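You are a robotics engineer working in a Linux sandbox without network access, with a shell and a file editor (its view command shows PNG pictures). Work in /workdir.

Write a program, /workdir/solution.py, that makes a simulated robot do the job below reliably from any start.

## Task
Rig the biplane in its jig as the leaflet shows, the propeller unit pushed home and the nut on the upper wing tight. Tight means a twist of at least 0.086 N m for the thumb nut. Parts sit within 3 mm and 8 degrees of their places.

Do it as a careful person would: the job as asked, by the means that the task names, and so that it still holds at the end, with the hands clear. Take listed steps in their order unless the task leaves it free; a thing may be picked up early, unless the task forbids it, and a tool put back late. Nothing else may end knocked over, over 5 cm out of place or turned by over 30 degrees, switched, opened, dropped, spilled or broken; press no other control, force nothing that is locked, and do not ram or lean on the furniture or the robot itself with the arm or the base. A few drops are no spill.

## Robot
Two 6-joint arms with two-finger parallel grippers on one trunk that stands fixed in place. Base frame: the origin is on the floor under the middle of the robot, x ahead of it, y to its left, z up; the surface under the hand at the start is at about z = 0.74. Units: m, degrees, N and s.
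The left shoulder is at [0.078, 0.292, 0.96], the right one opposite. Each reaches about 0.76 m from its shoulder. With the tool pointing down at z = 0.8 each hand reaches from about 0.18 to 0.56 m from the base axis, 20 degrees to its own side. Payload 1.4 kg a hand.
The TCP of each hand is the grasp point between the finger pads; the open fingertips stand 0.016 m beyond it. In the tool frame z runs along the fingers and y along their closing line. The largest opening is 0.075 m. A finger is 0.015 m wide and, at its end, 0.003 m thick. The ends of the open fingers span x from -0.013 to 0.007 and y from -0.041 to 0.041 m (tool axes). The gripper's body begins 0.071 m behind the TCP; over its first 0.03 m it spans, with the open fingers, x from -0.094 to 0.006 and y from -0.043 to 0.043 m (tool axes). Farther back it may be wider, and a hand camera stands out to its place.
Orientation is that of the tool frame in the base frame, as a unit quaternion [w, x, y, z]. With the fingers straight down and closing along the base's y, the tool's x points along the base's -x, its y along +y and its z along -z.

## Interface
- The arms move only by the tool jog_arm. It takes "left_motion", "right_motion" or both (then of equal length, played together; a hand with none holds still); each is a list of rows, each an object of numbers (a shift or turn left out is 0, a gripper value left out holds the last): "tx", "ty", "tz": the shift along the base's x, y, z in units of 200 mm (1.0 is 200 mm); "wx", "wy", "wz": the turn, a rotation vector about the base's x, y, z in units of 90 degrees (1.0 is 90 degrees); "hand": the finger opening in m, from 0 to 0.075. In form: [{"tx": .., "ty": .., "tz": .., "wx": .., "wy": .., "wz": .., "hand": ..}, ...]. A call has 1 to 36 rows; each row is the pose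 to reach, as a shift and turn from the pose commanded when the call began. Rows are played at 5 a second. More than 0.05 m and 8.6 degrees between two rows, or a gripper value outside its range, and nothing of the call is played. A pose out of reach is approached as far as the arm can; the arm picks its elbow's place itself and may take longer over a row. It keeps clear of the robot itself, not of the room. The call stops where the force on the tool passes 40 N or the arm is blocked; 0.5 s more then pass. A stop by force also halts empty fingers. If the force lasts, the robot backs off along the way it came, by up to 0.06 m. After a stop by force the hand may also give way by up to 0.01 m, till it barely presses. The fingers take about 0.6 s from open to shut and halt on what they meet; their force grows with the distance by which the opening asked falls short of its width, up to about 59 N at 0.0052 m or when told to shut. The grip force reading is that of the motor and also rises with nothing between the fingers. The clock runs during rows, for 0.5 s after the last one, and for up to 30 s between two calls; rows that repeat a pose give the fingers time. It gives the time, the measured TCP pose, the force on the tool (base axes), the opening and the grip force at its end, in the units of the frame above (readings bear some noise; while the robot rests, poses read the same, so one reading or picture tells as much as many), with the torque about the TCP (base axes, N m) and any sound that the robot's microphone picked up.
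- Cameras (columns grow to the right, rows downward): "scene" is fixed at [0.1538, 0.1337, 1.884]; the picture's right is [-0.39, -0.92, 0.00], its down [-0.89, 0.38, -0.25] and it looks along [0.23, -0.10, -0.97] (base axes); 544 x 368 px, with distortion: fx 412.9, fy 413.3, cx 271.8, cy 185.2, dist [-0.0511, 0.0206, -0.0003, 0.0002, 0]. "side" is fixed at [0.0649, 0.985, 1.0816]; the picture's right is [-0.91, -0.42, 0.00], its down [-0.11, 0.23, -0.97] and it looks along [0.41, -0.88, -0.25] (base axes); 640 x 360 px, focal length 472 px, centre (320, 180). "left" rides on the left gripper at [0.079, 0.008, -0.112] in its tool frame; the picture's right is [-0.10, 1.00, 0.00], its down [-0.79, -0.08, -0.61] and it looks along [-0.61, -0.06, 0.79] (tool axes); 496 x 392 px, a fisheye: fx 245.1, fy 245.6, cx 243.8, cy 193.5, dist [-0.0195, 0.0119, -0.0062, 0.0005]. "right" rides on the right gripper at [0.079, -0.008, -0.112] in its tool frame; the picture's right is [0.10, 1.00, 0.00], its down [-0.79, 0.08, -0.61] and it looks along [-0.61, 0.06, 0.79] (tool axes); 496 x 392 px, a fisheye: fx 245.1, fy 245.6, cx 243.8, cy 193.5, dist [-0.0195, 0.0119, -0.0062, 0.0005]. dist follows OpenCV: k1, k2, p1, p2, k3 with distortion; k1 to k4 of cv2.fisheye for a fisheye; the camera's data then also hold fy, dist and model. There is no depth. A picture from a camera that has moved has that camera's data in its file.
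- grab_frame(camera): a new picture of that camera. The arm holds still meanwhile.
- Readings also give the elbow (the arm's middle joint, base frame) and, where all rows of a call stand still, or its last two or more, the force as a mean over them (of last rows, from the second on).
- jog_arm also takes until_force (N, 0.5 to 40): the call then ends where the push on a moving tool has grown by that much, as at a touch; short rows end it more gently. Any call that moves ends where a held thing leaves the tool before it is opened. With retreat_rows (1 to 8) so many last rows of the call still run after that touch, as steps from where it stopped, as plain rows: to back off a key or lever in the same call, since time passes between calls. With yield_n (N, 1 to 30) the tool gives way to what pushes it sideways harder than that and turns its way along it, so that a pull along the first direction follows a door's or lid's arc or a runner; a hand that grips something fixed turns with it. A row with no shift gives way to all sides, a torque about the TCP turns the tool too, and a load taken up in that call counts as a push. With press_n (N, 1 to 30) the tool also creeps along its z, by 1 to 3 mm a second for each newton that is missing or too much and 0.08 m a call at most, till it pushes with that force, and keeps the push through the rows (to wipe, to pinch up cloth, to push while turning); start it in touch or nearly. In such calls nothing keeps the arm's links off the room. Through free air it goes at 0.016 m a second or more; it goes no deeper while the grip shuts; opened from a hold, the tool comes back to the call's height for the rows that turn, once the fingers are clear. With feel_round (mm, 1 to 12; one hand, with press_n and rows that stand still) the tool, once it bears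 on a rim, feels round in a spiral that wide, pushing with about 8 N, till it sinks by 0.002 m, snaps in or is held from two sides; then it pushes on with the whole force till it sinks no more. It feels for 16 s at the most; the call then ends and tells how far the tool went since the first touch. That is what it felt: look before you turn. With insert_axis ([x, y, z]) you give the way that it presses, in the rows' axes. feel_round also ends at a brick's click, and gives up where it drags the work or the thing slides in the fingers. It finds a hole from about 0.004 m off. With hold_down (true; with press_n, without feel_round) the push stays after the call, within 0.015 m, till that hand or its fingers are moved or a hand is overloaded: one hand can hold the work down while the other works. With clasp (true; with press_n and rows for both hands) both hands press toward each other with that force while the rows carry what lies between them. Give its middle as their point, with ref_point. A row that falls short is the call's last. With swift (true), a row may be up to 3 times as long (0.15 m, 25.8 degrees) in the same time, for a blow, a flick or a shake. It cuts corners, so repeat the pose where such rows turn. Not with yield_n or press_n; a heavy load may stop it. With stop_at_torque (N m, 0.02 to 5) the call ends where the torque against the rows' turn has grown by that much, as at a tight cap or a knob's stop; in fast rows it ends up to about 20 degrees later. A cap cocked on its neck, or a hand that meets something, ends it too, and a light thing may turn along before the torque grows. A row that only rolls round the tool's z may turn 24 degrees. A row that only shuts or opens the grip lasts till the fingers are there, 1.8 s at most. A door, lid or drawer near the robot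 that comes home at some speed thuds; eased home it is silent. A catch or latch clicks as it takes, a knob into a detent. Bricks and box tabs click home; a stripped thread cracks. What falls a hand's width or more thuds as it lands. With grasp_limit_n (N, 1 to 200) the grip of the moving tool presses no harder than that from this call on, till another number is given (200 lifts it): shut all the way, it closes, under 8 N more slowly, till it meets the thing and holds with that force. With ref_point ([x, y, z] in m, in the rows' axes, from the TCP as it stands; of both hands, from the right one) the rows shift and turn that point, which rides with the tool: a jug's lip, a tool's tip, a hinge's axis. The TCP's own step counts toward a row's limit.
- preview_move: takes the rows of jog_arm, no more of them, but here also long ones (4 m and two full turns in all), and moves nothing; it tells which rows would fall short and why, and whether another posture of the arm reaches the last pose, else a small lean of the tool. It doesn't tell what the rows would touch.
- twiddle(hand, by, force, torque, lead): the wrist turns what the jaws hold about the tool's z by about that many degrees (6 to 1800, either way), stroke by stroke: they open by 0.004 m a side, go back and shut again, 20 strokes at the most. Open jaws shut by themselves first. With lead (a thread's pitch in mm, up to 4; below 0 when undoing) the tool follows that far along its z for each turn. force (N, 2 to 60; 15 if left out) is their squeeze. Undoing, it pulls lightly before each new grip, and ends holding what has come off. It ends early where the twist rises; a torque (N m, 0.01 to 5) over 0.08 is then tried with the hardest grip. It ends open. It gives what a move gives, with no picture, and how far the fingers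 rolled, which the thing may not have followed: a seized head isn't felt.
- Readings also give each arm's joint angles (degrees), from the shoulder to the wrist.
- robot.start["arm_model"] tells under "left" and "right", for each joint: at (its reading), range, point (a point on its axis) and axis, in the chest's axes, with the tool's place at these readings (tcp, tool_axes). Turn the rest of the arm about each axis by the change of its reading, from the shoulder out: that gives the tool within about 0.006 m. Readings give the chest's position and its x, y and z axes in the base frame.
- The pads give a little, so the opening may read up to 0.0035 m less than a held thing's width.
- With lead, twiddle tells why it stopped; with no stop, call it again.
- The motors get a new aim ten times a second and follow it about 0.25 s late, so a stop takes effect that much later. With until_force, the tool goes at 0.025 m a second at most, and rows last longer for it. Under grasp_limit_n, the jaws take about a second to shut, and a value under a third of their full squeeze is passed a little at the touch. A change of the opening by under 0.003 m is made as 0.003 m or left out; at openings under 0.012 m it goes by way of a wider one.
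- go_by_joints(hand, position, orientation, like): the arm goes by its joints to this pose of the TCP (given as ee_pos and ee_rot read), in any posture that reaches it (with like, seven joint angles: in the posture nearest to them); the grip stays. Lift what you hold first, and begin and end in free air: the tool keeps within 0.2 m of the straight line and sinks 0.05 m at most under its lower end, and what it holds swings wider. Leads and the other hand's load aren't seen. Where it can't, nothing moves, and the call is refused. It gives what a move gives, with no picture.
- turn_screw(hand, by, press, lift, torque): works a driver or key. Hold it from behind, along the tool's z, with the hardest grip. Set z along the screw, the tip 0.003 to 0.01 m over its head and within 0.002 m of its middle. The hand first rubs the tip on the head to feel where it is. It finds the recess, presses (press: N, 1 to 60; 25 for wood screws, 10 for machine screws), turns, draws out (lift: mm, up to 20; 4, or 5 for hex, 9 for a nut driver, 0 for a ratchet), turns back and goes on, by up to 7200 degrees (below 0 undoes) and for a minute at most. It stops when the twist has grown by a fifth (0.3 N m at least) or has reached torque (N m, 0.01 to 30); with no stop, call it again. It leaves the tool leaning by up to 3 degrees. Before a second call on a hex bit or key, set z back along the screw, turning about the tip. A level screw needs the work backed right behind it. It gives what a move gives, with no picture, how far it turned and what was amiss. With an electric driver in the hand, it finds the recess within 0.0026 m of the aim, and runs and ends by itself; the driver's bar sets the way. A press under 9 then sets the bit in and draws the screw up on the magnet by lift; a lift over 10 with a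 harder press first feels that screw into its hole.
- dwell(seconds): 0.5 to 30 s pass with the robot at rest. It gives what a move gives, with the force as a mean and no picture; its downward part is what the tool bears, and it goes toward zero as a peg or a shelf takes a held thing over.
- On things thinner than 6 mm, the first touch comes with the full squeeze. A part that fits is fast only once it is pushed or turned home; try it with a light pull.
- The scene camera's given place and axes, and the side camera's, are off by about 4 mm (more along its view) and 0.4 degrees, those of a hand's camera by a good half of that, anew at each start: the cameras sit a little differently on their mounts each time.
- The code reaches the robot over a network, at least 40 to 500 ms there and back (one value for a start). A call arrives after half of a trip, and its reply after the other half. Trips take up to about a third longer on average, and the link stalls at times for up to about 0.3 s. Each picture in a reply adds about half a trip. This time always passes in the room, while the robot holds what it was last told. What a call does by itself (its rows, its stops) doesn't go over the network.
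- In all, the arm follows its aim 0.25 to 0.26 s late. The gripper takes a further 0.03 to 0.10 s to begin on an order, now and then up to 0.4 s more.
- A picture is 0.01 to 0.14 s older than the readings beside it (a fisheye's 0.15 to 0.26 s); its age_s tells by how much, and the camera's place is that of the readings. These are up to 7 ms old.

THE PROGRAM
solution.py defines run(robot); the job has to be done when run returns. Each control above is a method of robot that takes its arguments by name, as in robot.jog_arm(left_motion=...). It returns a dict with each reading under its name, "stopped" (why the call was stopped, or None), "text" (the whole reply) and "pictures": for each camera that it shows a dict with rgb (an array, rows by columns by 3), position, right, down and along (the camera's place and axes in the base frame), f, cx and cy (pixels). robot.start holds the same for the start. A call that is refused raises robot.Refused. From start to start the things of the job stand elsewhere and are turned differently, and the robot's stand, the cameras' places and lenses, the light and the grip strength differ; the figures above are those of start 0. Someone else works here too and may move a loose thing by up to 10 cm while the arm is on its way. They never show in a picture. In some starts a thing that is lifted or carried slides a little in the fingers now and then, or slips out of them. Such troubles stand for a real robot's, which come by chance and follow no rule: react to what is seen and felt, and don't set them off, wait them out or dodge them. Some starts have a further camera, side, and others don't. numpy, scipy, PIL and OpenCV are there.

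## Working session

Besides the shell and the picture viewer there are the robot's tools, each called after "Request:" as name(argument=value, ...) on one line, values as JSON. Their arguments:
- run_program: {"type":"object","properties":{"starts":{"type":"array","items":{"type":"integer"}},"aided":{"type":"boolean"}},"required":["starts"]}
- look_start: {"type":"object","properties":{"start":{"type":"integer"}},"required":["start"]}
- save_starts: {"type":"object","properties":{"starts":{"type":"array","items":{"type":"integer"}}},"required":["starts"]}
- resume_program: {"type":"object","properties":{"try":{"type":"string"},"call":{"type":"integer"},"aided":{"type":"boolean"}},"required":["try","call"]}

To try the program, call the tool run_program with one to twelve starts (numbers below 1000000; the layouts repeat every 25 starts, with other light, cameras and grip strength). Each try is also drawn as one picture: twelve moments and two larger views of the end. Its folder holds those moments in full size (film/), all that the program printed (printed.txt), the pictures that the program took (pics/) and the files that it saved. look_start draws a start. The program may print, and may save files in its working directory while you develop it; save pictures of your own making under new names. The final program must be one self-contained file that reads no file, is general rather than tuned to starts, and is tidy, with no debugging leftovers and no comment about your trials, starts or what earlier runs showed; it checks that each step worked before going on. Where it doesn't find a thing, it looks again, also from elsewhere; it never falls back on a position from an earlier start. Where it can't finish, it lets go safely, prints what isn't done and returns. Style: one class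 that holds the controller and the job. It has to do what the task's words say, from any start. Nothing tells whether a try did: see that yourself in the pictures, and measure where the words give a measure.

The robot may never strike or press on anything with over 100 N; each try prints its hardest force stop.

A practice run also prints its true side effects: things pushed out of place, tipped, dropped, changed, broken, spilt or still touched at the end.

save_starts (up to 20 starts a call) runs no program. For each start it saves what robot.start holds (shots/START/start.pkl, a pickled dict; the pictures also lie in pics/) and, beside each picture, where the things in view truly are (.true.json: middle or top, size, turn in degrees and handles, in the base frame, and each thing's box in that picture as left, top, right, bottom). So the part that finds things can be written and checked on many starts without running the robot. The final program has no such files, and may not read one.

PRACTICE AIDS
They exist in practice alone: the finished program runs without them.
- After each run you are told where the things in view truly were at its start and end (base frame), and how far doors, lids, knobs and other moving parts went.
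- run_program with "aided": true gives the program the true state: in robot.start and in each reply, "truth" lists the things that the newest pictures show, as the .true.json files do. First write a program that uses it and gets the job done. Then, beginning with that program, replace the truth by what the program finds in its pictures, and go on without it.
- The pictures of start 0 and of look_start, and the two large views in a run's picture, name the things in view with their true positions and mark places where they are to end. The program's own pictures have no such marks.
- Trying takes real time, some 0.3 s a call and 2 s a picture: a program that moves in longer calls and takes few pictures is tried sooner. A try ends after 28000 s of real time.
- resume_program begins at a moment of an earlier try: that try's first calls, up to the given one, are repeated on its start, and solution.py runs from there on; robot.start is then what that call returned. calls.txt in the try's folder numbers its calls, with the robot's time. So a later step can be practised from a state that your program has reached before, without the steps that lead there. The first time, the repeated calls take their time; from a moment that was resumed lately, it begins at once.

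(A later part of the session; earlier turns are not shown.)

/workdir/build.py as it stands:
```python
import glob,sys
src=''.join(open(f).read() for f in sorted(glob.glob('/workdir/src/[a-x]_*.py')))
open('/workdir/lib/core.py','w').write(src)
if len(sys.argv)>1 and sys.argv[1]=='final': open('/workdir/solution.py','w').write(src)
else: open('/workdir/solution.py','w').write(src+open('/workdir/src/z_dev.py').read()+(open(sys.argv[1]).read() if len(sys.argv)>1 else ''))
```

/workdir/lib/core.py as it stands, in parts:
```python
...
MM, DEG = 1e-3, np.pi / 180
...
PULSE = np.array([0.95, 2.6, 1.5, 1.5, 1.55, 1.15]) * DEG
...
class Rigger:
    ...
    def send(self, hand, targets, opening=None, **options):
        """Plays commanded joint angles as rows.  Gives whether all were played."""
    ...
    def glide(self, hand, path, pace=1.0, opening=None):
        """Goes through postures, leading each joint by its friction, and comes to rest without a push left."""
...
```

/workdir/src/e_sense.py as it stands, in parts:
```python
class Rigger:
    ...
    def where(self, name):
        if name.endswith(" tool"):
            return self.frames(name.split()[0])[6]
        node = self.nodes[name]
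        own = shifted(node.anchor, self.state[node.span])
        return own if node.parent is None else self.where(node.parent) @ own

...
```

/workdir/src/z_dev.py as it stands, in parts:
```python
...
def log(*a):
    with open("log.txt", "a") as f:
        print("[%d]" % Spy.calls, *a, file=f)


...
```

```bash
cd /workdir && cat $(ls -d runs/* | tail -1)/log.txt | cut -c1-200 | awk '!/look/ || NR<45'
```

```text
[23] plan fuselage left spot 2.8 lean 48 47 at [-30.17   0.    19.7 ] 20.4s
[25] look left q 0.59 jig 215/0.66 lowg 53/0.57 tai 51/0.50 left 8/0.64 rigt 5/0.45 uppg 73/0.65 fus 114/0.37 pyl 8/0.75 nut 4/0.37
[26] settle left True [ 0.23  0.59  0.09  0.03 -0.03  0.05] in 1
[27] look left q 0.59 jig 214/0.66 lowg 39/0.64 tai 51/0.51 left 8/0.70 rigt 5/0.60 uppg 70/0.63 fus 126/0.37 pyl 6/0.83 nut 7/0.42
[28] settle left True [-0.7   0.41 -0.54 -0.03  0.21  0.02] in 1
[29] look left q 0.58 jig 206/0.66 lowg 27/0.64 tai 51/0.52 left 7/0.70 uppg 71/0.64 fus 125/0.37 nut 8/0.41
[32] look left q 0.66 jig 205/0.67 lowg 15/0.80 tai 50/0.52 left 7/0.71 uppg 71/0.64 pyl 9/0.85 nut 10/0.40 fus 119/0.41
[32] take fuselage True width 25.2 force 26.8 off plan [-0.95 -0.72 -0.49 -0.04  0.28 -0.18]
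[32] MARK fus taken clock 104.1
[34] look left q 0.74 fin 5/0.62 left 18/0.58 rigt 10/0.56 pro 34/0.56 pyl 8/0.64 fus 146/0.45
[36]       nudge [-0.28  0.    0.54  0.    0.64  0.64] got [-0.33  0.02  0.67  0.21  0.8   1.07]
[37]       nudge [ 0.    0.    0.   -0.51  0.   -0.58] got [-0.06  0.17 -0.27 -0.4   0.01 -0.8 ]
[37] settle left True [ 0.87  0.72  0.51 -0.38  0.89 -0.19] in 3
[40] look left q 0.75 jig 24/0.82 fin 4/0.57 left 14/0.72 rigt 9/0.49 pro 14/0.70 pyl 12/0.82 fus 146/0.45
[40] put True
[41] MARK fus moved clock 128.7
[41] plan lower wing left  0.4 lean 9 9 at [ 0.  13.9  2. ] 4.2s
[43] look left q 0.60 lowg 208/0.52 tai 54/0.51 uppg 75/0.67
[44] settle left True [ 0.11 -0.4  -0.15  0.1   0.05 -0.18] in 1
[45] look left q 0.58 lowg 206/0.47 tai 56/0.50 uppg 77/0.68
[46] settle left True [-0.54 -0.21  0.29  0.13  0.16  0.08] in 1
[47] look left q 0.58 lowg 209/0.50 tai 66/0.48 uppg 74/0.71
[50] look left q 0.66 jig 8/0.75 tai 58/0.50 uppg 79/0.67 lowg 201/0.50
[50] take lower wing True width 51.2 force 25.5 off plan [-0.63  0.12  0.22  0.33  0.55  0.13]
[51] travel True
[52] look left q 0.71 jig 112/0.71 fus 4/0.42 lowg 201/0.54
[52]      gaps [ 1.97 -2.24 29.28  3.45 -2.27 27.65] rot [-0.85 -0.75 -0.77] doubt 0.56
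[52] view False
[53] look right q 0.67 jig 96/0.57 tai 3/0.59 fin 6/0.75 rigt 5/0.48 uppg 5/0.60 fus 99/0.67 pro 29/0.47 nut 9/0.68 lowg 37/0.59
[53]      gaps [ 1.95 -2.25 29.3   3.43 -2.27 27.59] rot [-0.89 -0.69 -0.76] doubt 0.53
[53] MARK hover clock 156.2
[54] look left q 0.70 jig 112/0.70 fus 4/0.39 lowg 201/0.54
[55] look right q 0.67 jig 97/0.54 tai 3/0.60 fin 6/0.79 rigt 5/0.44 uppg 5/0.58 fus 101/0.68 pro 29/0.47 nut 9/0.70 lowg 37/0.60
[55]     miss 2.86 gaps [ 1.87 -2.19 29.27  3.35 -2.21 27.51] rot [-0.92 -0.69 -0.76] doubt 0.43
[57] look left q 0.69 jig 114/0.68 lowg 201/0.54
[58] look right q 0.68 jig 92/0.59 tai 3/0.65 fin 6/0.80 rigt 5/0.46 uppg 4/0.53 fus 101/0.67 pro 29/0.45 nut 9/0.71 lowg 39/0.62
[58]     miss 0.83 gaps [ 2.7  -2.04 16.37  2.62 -2.05 14.94] rot [-0.75 -0.72  0.05] doubt 0.41
[60] look left q 0.67 jig 118/0.66 lowg 201/0.53
[61] look right q 0.69 jig 78/0.62 tai 3/0.66 fin 6/0.80 rigt 5/0.45 uppg 4/0.54 fus 101/0.67 pro 28/0.46 nut 9/0.71 lowg 41/0.57
[61]     miss 2.89 gaps [-1.43  1.33 10.48 -1.51  1.33 10.45] rot [-0.02  0.13  0.04] doubt 0.39
[62]       nudge [ 0.    0.    0.   -0.63  0.    0.  ] got [ 0.03 -0.03  0.02 -0.75  0.02 -0.03]
[63] look left q 0.68 jig 117/0.67 lowg 200/0.53
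[64] look right q 0.68 jig 82/0.59 tai 3/0.66 fin 6/0.80 rigt 5/0.43 uppg 4/0.52 fus 101/0.67 pro 28/0.45 nut 9/0.71 lowg 41/0.53
[64]     miss 0.55 gaps [ 1.27 -0.79 11.22  1.23 -0.8  10.15] rot [-0.56 -0.42  0.02] doubt 0.37
[65]       nudge [ 0.    0.    0.    0.    0.   -0.18] got [ 0.    0.07 -0.21  0.07 -0.01 -0.12]
[67]     miss 0.60 gaps [ 1.43 -0.92 11.36  1.1  -0.93 10.24] rot [-0.58 -0.36  0.17] doubt 0.36
[68]       nudge [0.   0.   0.   0.12 0.   0.  ] got [ 0.02  0.05 -0.08  0.41 -0.02  0.01]
[70]     miss 1.07 gaps [ 0.2   0.09 11.08 -0.19  0.09 10.43] rot [-0.34 -0.05  0.2 ] doubt 0.35
[71]       nudge [ 0.    0.    0.   -0.22  0.    0.13] got [-0.02 -0.06  0.15 -0.22  0.03  0.02]
[73]     miss 0.50 gaps [ 0.62 -0.25 11.15  0.36 -0.25 10.3 ] rot [-0.44 -0.21  0.14] doubt 0.35
[74]       nudge [ 0.    0.    0.    0.   -0.08  0.23] got [ 0.07  0.02 -0.06  0.03 -0.23  0.29]
[76]     miss 0.57 gaps [ 0.05 -0.43 11.21  0.41 -0.43 10.1 ] rot [-0.58 -0.07 -0.19] doubt 0.34
[77]       nudge [0.   0.   0.   0.   0.   0.04] got [-0.01  0.01  0.01  0.02 -0.01  0.19]
[79]     miss 0.57 gaps [-0.01 -0.43 11.25  0.62 -0.44 10.12] rot [-0.59 -0.09 -0.33] doubt 0.34
[80]       nudge [ 0.    0.    0.    0.    0.   -0.09] got [ 0.01  0.   -0.01 -0.01  0.   -0.12]
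[82]     miss 0.61 gaps [-0.01 -0.37 11.19  0.44 -0.38 10.07] rot [-0.58 -0.07 -0.24] doubt 0.34
[83]       nudge [ 0.    0.    0.   -0.13  0.08 -0.21] got [ 0.01 -0.08  0.21 -0.11  0.11 -0.3 ]
[85]     miss 0.64 gaps [ 0.22 -0.31 11.15  0.1  -0.32 10.06] rot [-0.57 -0.1   0.06] doubt 0.34
[86]       nudge [ 0.    0.    0.   -0.13  0.    0.1 ] got [ 0.01  0.03 -0.09  0.01 -0.03  0.06]
[88]     miss 0.41 gaps [ 0.38 -0.46 11.27  0.35 -0.47 10.12] rot [-0.6  -0.12  0.02] doubt 0.34
[89]   swing lead 1.96 [ 0.03  0.17 -0.03 -0.02 -0.06  0.02] h 9.41
[90]   swing lead 2.26 [-0.09  0.37  0.06 -0.04  0.01 -0.02] h 7.29
[91]   swing lead 2.56 [-0.09  0.5  -0.01 -0.03  0.01 -0.02] h 6.43
[92]   swing lead 2.86 [-0.07  1.11 -0.12 -0.14  0.02  0.09] h 1.74
[93]     swung True gaps [-1.16 -0.42  2.85 -0.88 -0.42  2.54] rot [-0.16  0.36 -0.15] doubt 1.47
[95]     seen gaps [-0.59  0.49  2.87 -0.43  0.49  2.78] rot [-0.05  0.35 -0.09] doubt 0.34
[98]     miss 0.85 gaps [-0.87  0.81  6.86 -0.68  0.81  7.14] rot [ 0.15  0.37 -0.1 ] doubt 0.34
[101]     miss 0.56 gaps [-0.64  0.61  3.86 -0.49  0.61  3.9 ] rot [ 0.02  0.26 -0.08] doubt 0.33
[104]     miss 1.35 gaps [-0.26  0.26 10.74 -0.13  0.26 10.94] rot [ 0.1   0.24 -0.07] doubt 0.33
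[105]       nudge [ 0.    0.    0.   -0.3   0.   -0.07] got [ 0.04 -0.02  0.11 -0.47 -0.01 -0.06]
[107]     miss 0.18 gaps [ 0.93 -0.73 11.01  0.92 -0.73 10.7 ] rot [-0.16 -0.    0.01] doubt 0.33
[108]   swing lead 1.96 [ 0.04  0.1   0.1  -0.1  -0.1  -0.04] h 9.52
[109]   swing lead 2.26 [-0.04  0.54  0.21 -0.11 -0.01 -0.03] h 5.30
[110]     swung False gaps [-0.63 -0.06  6.16 -0.58 -0.06  6.48] rot [ 0.16  0.41 -0.02] doubt 1.24
[112]     seen gaps [-0.38  0.19  6.23 -0.38  0.19  6.6 ] rot [ 0.19  0.38 -0.  ] doubt 0.34
[115]     miss 0.36 gaps [-0.61  0.56  6.24 -0.61  0.56  6.66] rot [ 0.22  0.28 -0.  ] doubt 0.33
[118]     miss 0.62 gaps [-0.5   0.55  3.82 -0.48  0.55  4.11] rot [ 0.15  0.2  -0.01] doubt 0.33
[121]     miss 0.11 gaps [-0.51  0.56  5.71 -0.45  0.56  5.94] rot [ 0.12  0.2  -0.03] doubt 0.33
[124]     miss 0.20 gaps [-0.51  0.63  5.21 -0.43  0.63  5.29] rot [ 0.04  0.17 -0.04] doubt 0.33
[127]     miss 0.16 gaps [-0.54  0.62  5.53 -0.42  0.62  5.58] rot [ 0.03  0.16 -0.06] doubt 0.32
[130]     miss 0.60 gaps [-0.66  0.68  6.89 -0.53  0.68  6.95] rot [ 0.03  0.17 -0.07] doubt 0.33
[133] refit lower wing 0.41 -> 0.54 [-1.33  0.57 -1.19  0.12  1.25 -0.16]
[133]     miss 1.07 gaps [-0.45 -0.23 10.59 -0.07 -0.23 10.48] rot [-0.06  1.   -0.2 ] doubt 1.82
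[134]       nudge [ 0.    0.    0.   -0.22  0.13 -0.16] got [-0.01 -0.03  0.22 -0.04  0.17 -0.22]
[136]     miss 1.31 gaps [-0.23  0.69  9.15 -0.4   0.69  9.79] rot [0.33 0.09 0.09] doubt 0.61
[137]       nudge [ 0.    0.    0.   -0.27 -0.11  0.08] got [ 0.06 -0.02  0.06 -0.56 -0.17  0.11]
[139]     miss 1.14 gaps [ 1.48 -0.9   9.56  1.34 -0.9   9.25] rot [-0.16 -0.27  0.08] doubt 0.47
[140]       nudge [ 0.    0.    0.    0.24 -0.08  0.  ] got [ 0.02  0.03  0.04  0.06  0.01 -0.02]
[142]     miss 0.72 gaps [ 1.03 -0.5   9.    0.86 -0.5   8.8 ] rot [-0.1  -0.18  0.09] doubt 0.42
[143]       nudge [ 0.    0.    0.    0.14 -0.08  0.  ] got [-0.01 -0.04  0.16  0.47 -0.02  0.01]
[145]     miss 2.03 gaps [-1.14  1.15  8.58 -1.31  1.15  9.04] rot [0.24 0.25 0.09] doubt 0.39
[146]       nudge [ 0.    0.    0.   -0.44  0.    0.  ] got [ 0.01  0.07 -0.07 -0.72  0.01 -0.03]
[148]     miss 1.24 gaps [ 1.28 -0.86  8.7   1.09 -0.86  8.28] rot [-0.22 -0.26  0.1 ] doubt 0.37
[151]     miss 2.79 gaps [-1.82  1.67  8.18 -1.99  1.67  8.9 ] rot [0.38 0.39 0.09] doubt 0.36
[154]     miss 1.90 gaps [-0.98  1.06  8.83 -1.14  1.06  9.11] rot [0.14 0.2  0.09] doubt 0.35
[155]       nudge [ 0.    0.    0.   -0.41  0.    0.  ] got [-0.01  0.01  0.01  0.    0.03 -0.  ]
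[157]     miss 1.85 gaps [-0.97  1.01  8.78 -1.14  1.01  9.09] rot [0.16 0.17 0.09] doubt 0.33
[158]       nudge [ 0.   0.   0.  -0.4  0.   0. ] got [ 0.02  0.06 -0.15 -0.63 -0.01 -0.  ]
[160]     miss 1.18 gaps [ 1.35 -0.94  9.25  1.16 -0.94  8.69] rot [-0.29 -0.3   0.1 ] doubt 0.34
[161]       nudge [0.   0.   0.   0.25 0.   0.  ] got [ 0.06 -0.03  0.07  0.1  -0.    0.02]
[163]     miss 0.51 gaps [ 0.83 -0.43  9.1   0.67 -0.43  8.68] rot [-0.22 -0.19  0.08] doubt 0.34
[164]   swing lead 1.96 [-0.07  0.07  0.63 -0.21 -0.02 -0.02] h 5.56
[165]     swung False gaps [-1.1   0.82  6.31 -1.26  0.82  6.47] rot [0.08 0.17 0.08] doubt 1.08
[167]     seen gaps [-0.64  0.79  6.56 -0.73  0.79  6.67] rot [0.06 0.08 0.05] doubt 0.34
[168] MARK end clock 253.0
```

```bash
cd /workdir && cat > /tmp/x1.py <<'E'


class Trial(Dev):
    def trial(self, resumed):
        hand = "left"; arm = self.arms[hand]
        home = arm.q.copy()
        home[1] -= 2 * DEG
        self.glide(hand, [home])
        home = arm.q.copy()
        rng = np.random.default_rng(1)
        for label, mask, a0, a1, n, hold in (("all", [1,1,1,1,1,1], 1.5, 0.7, 16, 1), ("no2", [1,0,1,1,1,1], 1.5, 0.7, 16, 1), ("no23", [1,0,0,1,1,1], 1.5, 0.7, 16, 1),
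                                 ("no23 long", [1,0,0,1,1,1], 1.6, 0.7, 32, 1), ("no23 hi", [1,0,0,1,1,1], 2.2, 0.9, 16, 1), ("no23 slow", [1,0,0,1,1,1], 1.3, 0.5, 16, 2)):
            errs = []
            mask = np.array(mask)
            for k in range(8):
                goal = np.where(mask, home + rng.uniform(-0.4, 0.4, 6) * DEG, arm.q)
                amps = np.repeat(np.linspace(a0, a1, n) * (-1.0)**np.arange(n), hold)
                before = arm.q
                self.send(hand, list(goal + amps[:, None] * PULSE * mask) + [goal])
                errs.append(np.r_[(arm.q - goal) / DEG, (goal - before) / DEG])
            errs = np.array(errs)
            log(label, "mean", errs[:, :6].mean(0), "sd", errs[:, :6].std(0), "slope", np.array([np.polyfit(errs[:, 6 + j], errs[:, j], 1)[0] if mask[j] else 0 for j in range(6)]))
E
python3 build.py /tmp/x1.py; echo "016_start9 53" > resume.txt
```

```text
(no output)
```

Request:
resume_program(try="016_start9", call=53)

```text
start 9: the program ran to its end; ended at 473 s after 57 calls; force stops 0; side effects: biplane lower is still touched; picture: runs/017_start9/film.png
truly, at the start (base frame, m): lower wing middle [0.395, 0.27, 0.76], turned -90.0 degrees; upper wing middle [0.477, 0.27, 0.757], turned -90.0 degrees; tailplane middle [0.557, 0.27, 0.756], turned -90.0 degrees; fuselage middle [0.547, 0.071, 0.775], turned -98.0 degrees; wing strut middle [0.537, -0.364, 0.775], turned -90.0 degrees; wing strut middle [0.537, -0.4, 0.775], turned -90.0 degrees; wing pylon middle [0.615, -0.305, 0.751], turned -146.0 degrees; tail fin middle [0.542, -0.436, 0.77], turned -90.0 degrees; propeller unit middle [0.411, -0.4, 0.771], turned -90.0 degrees; thumb nut middle [0.56, -0.174, 0.746], turned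 9.0 degrees; mailing box lid flap middle [0.3, -0.581, 0.741], turned to 0.0 degrees (shut 90.0, open 0.0); mailing box left lid wing middle [0.191, -0.671, 0.741], turned to 0.0 degrees (shut 90.0, open 0.0); mailing box lid middle [0.3, -0.673, 0.741], turned to 0.0 degrees (shut 90.0, open 0.0); mailing box right lid wing middle [0.409, -0.671, 0.741], turned to 0.0 degrees (shut 90.0, open 0.0); mailing box left back ear middle [0.181, -0.771, 0.741], turned to 0.0 degrees (shut 90.0, open 0.0); mailing box back wall middle [0.3, -0.77, 0.741], turned to -0.0 degrees (shut 90.0, open 0.0)
truly, at the end (base frame, m): lower wing middle [0.463, -0.029, 0.814], turned -91.0 degrees; upper wing middle [0.477, 0.27, 0.757], turned -90.0 degrees; tailplane middle [0.557, 0.27, 0.756], turned -90.0 degrees; fuselage middle [0.379, -0.296, 0.774], turned 166.0 degrees; wing strut middle [0.537, -0.364, 0.775], turned -90.0 degrees; wing strut middle [0.537, -0.4, 0.775], turned -90.0 degrees; wing pylon middle [0.615, -0.305, 0.751], turned -146.0 degrees; tail fin middle [0.542, -0.436, 0.77], turned -90.0 degrees; propeller unit middle [0.411, -0.4, 0.771], turned -90.0 degrees; thumb nut middle [0.56, -0.174, 0.746], turned 9.0 degrees; biplane leaflet middle [0.722, -0.015, 0.885], turned -90.0 degrees; mailing box lid flap middle [0.3, -0.581, 0.741], turned to 0.0 degrees (shut 90.0, open 0.0); mailing box left lid wing middle [0.191, -0.671, 0.741], turned to 0.0 degrees (shut 90.0, open 0.0); mailing box lid middle [0.3, -0.673, 0.741], turned to 0.0 degrees (shut 90.0, open 0.0)
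truly, parts that move: mailing box lid flap turns from 90 (shut) to 0 (open) degrees: 0 at the start, 0 to 0 on the way, 0 at the end; mailing box left lid wing turns from 90 (shut) to 0 (open) degrees: 0 at the start, 0 to 0 on the way, 0 at the end; mailing box lid turns from 90 (shut) to 0 (open) degrees: 0 at the start, 0 to 0 on the way, 0 at the end; mailing box right lid wing turns from 90 (shut) to 0 (open) degrees: 0 at the start, 0 to 0 on the way, 0 at the end; mailing box left back ear turns from 90 (shut) to 0 (open) degrees: 0 at the start, 0 to 0 on the way, 0 at the end; mailing box back wall turns from 90 (shut) to 0 (open) degrees: -0 at the start, -0 to -0 on the way, -0 at the end
```

```bash
cd /workdir && cat $(ls -d runs/* | tail -1)/log.txt | cut -c1-200
```

```text
[70] all mean [0.   0.32 0.31 0.1  0.06 0.11] sd [0.06 0.14 0.35 0.14 0.11 0.07] slope [ 0.07 -0.21 -0.05 -0.07  0.04  0.23]
[78] no2 mean [-0.01 -0.02  0.17  0.03 -0.05  0.04] sd [0.05 0.11 0.42 0.13 0.07 0.06] slope [-0.1   0.   -0.28 -0.17  0.02  0.02]
[86] no23 mean [-0.03  0.03  0.12  0.11  0.01  0.07] sd [0.02 0.08 0.19 0.16 0.07 0.11] slope [ 0.01  0.    0.   -0.12 -0.23 -0.25]
[94] no23 long mean [-0.04 -0.   -0.06  0.18 -0.07  0.03] sd [0.03 0.08 0.27 0.15 0.05 0.06] slope [ 0.02  0.    0.   -0.11  0.03 -0.09]
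[102] no23 hi mean [ 0.04 -0.   -0.09  0.15 -0.03  0.09] sd [0.04 0.08 0.26 0.1  0.06 0.07] slope [-0.02  0.    0.    0.22  0.14  0.03]
[110] no23 slow mean [-0.01  0.02  0.17  0.05 -0.03  0.07] sd [0.04 0.05 0.35 0.16 0.09 0.07] slope [-0.01  0.    0.   -0.09  0.1  -0.  ]
[110] MARK end clock 473.3
```

```bash
cd /workdir && wc -l src/*.py && cat build.py && cat src/d_kit.py
```

```text
  184 src/a_geometry.py
  256 src/b_models.py
  246 src/c_vision.py
   61 src/d_kit.py
  360 src/e_sense.py
  177 src/f_move.py
  287 src/g_hold.py
   74 src/h_job.py
  145 src/z_dev.py
 1790 total
import glob,sys
src=''.join(open(f).read() for f in sorted(glob.glob('/workdir/src/[a-x]_*.py')))
open('/workdir/lib/core.py','w').write(src)
if len(sys.argv)>1 and sys.argv[1]=='final': open('/workdir/solution.py','w').write(src)
else: open('/workdir/solution.py','w').write(src+open('/workdir/src/z_dev.py').read()+(open(sys.argv[1]).read() if len(sys.argv)>1 else ''))
# --------------------------------------------------------------------- kit

# Where the things are laid out, in mm from the jig, and how loosely (mm, degrees).
FIXTURES = dict(
    jig=(jig, (0, 0, 0), 8, 1), bench=(bench, (0, 0, 0), 8, 1), rack=(rack, (-70, 305, 0), 8, 1), stand=(stand, (13, -215, 0), 8, 1),
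    tray=(tray, (72, -365, 0), 8, 1), leaflet=(leaflet, (245, -20, 0), 25, 3))


def site(centre, spread, yaw, width, slant=0, cost=0, count=2):
    """Where a part can be gripped (mm), the closing line's angle from y, and how far it may slant about y (degrees)."""
    return centre, spread, yaw, count, width, slant, cost


def part(model, paint, ups, sites, symmetry=(Z, 1, False), slack=0, holder=None, home=None):
    """A part: the ways it lies, its grips, its symmetry (axis, count, whether it flips), the tilt that it shrugs off, its holder."""
    return Bag(model=model, paint=paint, ups=ups, sites=sites, symmetry=symmetry, slack=slack, holder=holder, home=home)


def seat(on, at, depth, keys, way=-Z, slack=0):
    """A part's seat: on what and where it is, how deep the way in goes, and the points that have to meet their mates (mm)."""
    return Bag(on=on, at=at, depth=depth, keys=keys, way=way, slack=slack)


WING_SITES = [site((0, 0, 2), (0, 85, 0), 90, 52, 12)]
STRUT_SITES = [site((0, 0, 42), (3, 0, 12), 0, 3)]
PARTS = {
    "lower wing": part(lower_wing, "red", [Z, -Z], WING_SITES, holder="rack", home=(0, 0, 14.8)),
    "fuselage": part(fuselage, "blue", [(-0.26, 0, 0.97), (-0.17, 0, 0.98), Z, (0, 0.94, 0.3), (0, -0.94, 0.3)],
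                     [site((-5, 0, 18), (40, 0, 6), 0, 26)] * 3 + [site((100, 0, 22), (22, 0, 3), 0, 14.8, cost=2)], slack=12),
    "tailplane": part(tailplane, "red", [Z, -Z], [site((0.5, 0, 1.5), (0, 32, 0), 90, 37.5, 18)], holder="rack", home=(162, 0, 14.8)),
    "fin": part(fin, "cream", [Y, -Y], [site((4, 0, 35), (7, 0, 9), 0, 3)], holder="tray", home=(0, -36, 5)),
    "propeller": part(propeller, "orange", [Z, -Z], [site((-11, 0, 1), (5, 0, 5), 0, 21)], (X, 2, False), 12),
    "pylon": part(pylon, "birch", [Z, Y, X], [site((0, 0, 11), (10, 0, 7), 0, 12), site((0, 0, 11), (0, 3, 7), 90, 34, cost=1)], (Z, 2, True), 14),
    "left strut": part(strut, "walnut", [Y], STRUT_SITES, (Z, 2, False), holder="tray", home=(0, 36, 5)),
    "right strut": part(strut, "walnut", [Y], STRUT_SITES, (Z, 2, False), holder="tray", home=(0, 0, 5)),
    "upper wing": part(upper_wing, "cream", [Z, -Z], WING_SITES, holder="rack", home=(82, 0, 14.8)),
    "nut": part(nut, "yellow", [Z, Y], [site((0, 0, 6.5), (0, 0, 4.5), 0, 19, count=120)], (Z, 120, True), 25),
}
SEATS = {
    "lower wing": seat("jig", (0, 0, 44.8), 7.8, [(-12, -55, 0), (-12, 55, 0)]),
    "fuselage": seat("lower wing", (0, 0, 4), 5, [(-26, 0, -5), (60, 0, 5)]),
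    "tailplane": seat("fuselage", (118.5, 0, 28.2), 3.8, [(-13, 0, 0), (13, 0, 0)], slack=3),
    "fin": seat("fuselage", (118.5, 0, 15.3), 15.9, [(-6, 0, 0), (6, 0, 0)]),
    "propeller": seat("fuselage", (-55.2, 0, 11), 12.8, [(12.8, -6, 0), (12.8, 6, 0)], X),
    "pylon": seat("fuselage", (-2, 0, 28.2), 35.8, [(-9, 0, 0), (9, 0, 0)]),
    "left strut": seat("lower wing", (-2, 96, 4), 7, [(-7, 0, 0), (7, 0, 0)]),
    "right strut": seat("lower wing", (-2, -96, 4), 7, [(-7, 0, 0), (7, 0, 0)]),
    "upper wing": seat("fuselage", (-2, 0, 50.2), 13.8, [(-9, 0, 0), (9, 0, 0), (0, -60, 0), (0, 60, 0)]),
    "nut": seat("fuselage", (-11, 0, 54.2), 9.8, [(0, 0, 0)]),
}
TABLE, OPEN, SQUEEZE = 0.74, 0.075, 30
PARKED = np.array([25, -25, 30, 80, 0, 0]) * DEG
DRIFT = np.array([0.08, 0.08, 0.1, 0.2, 0.2, 0.2]) * DEG


def mismatch(seen, expected):
    """How badly tones seen fit tones expected, allowing for light and shade."""
    miss = seen - expected
    return (norm(chroma(miss)) / (0.13 + 0.22 * norm(chroma(expected))))**2 + (miss.mean(-1) / 0.55)**2
```

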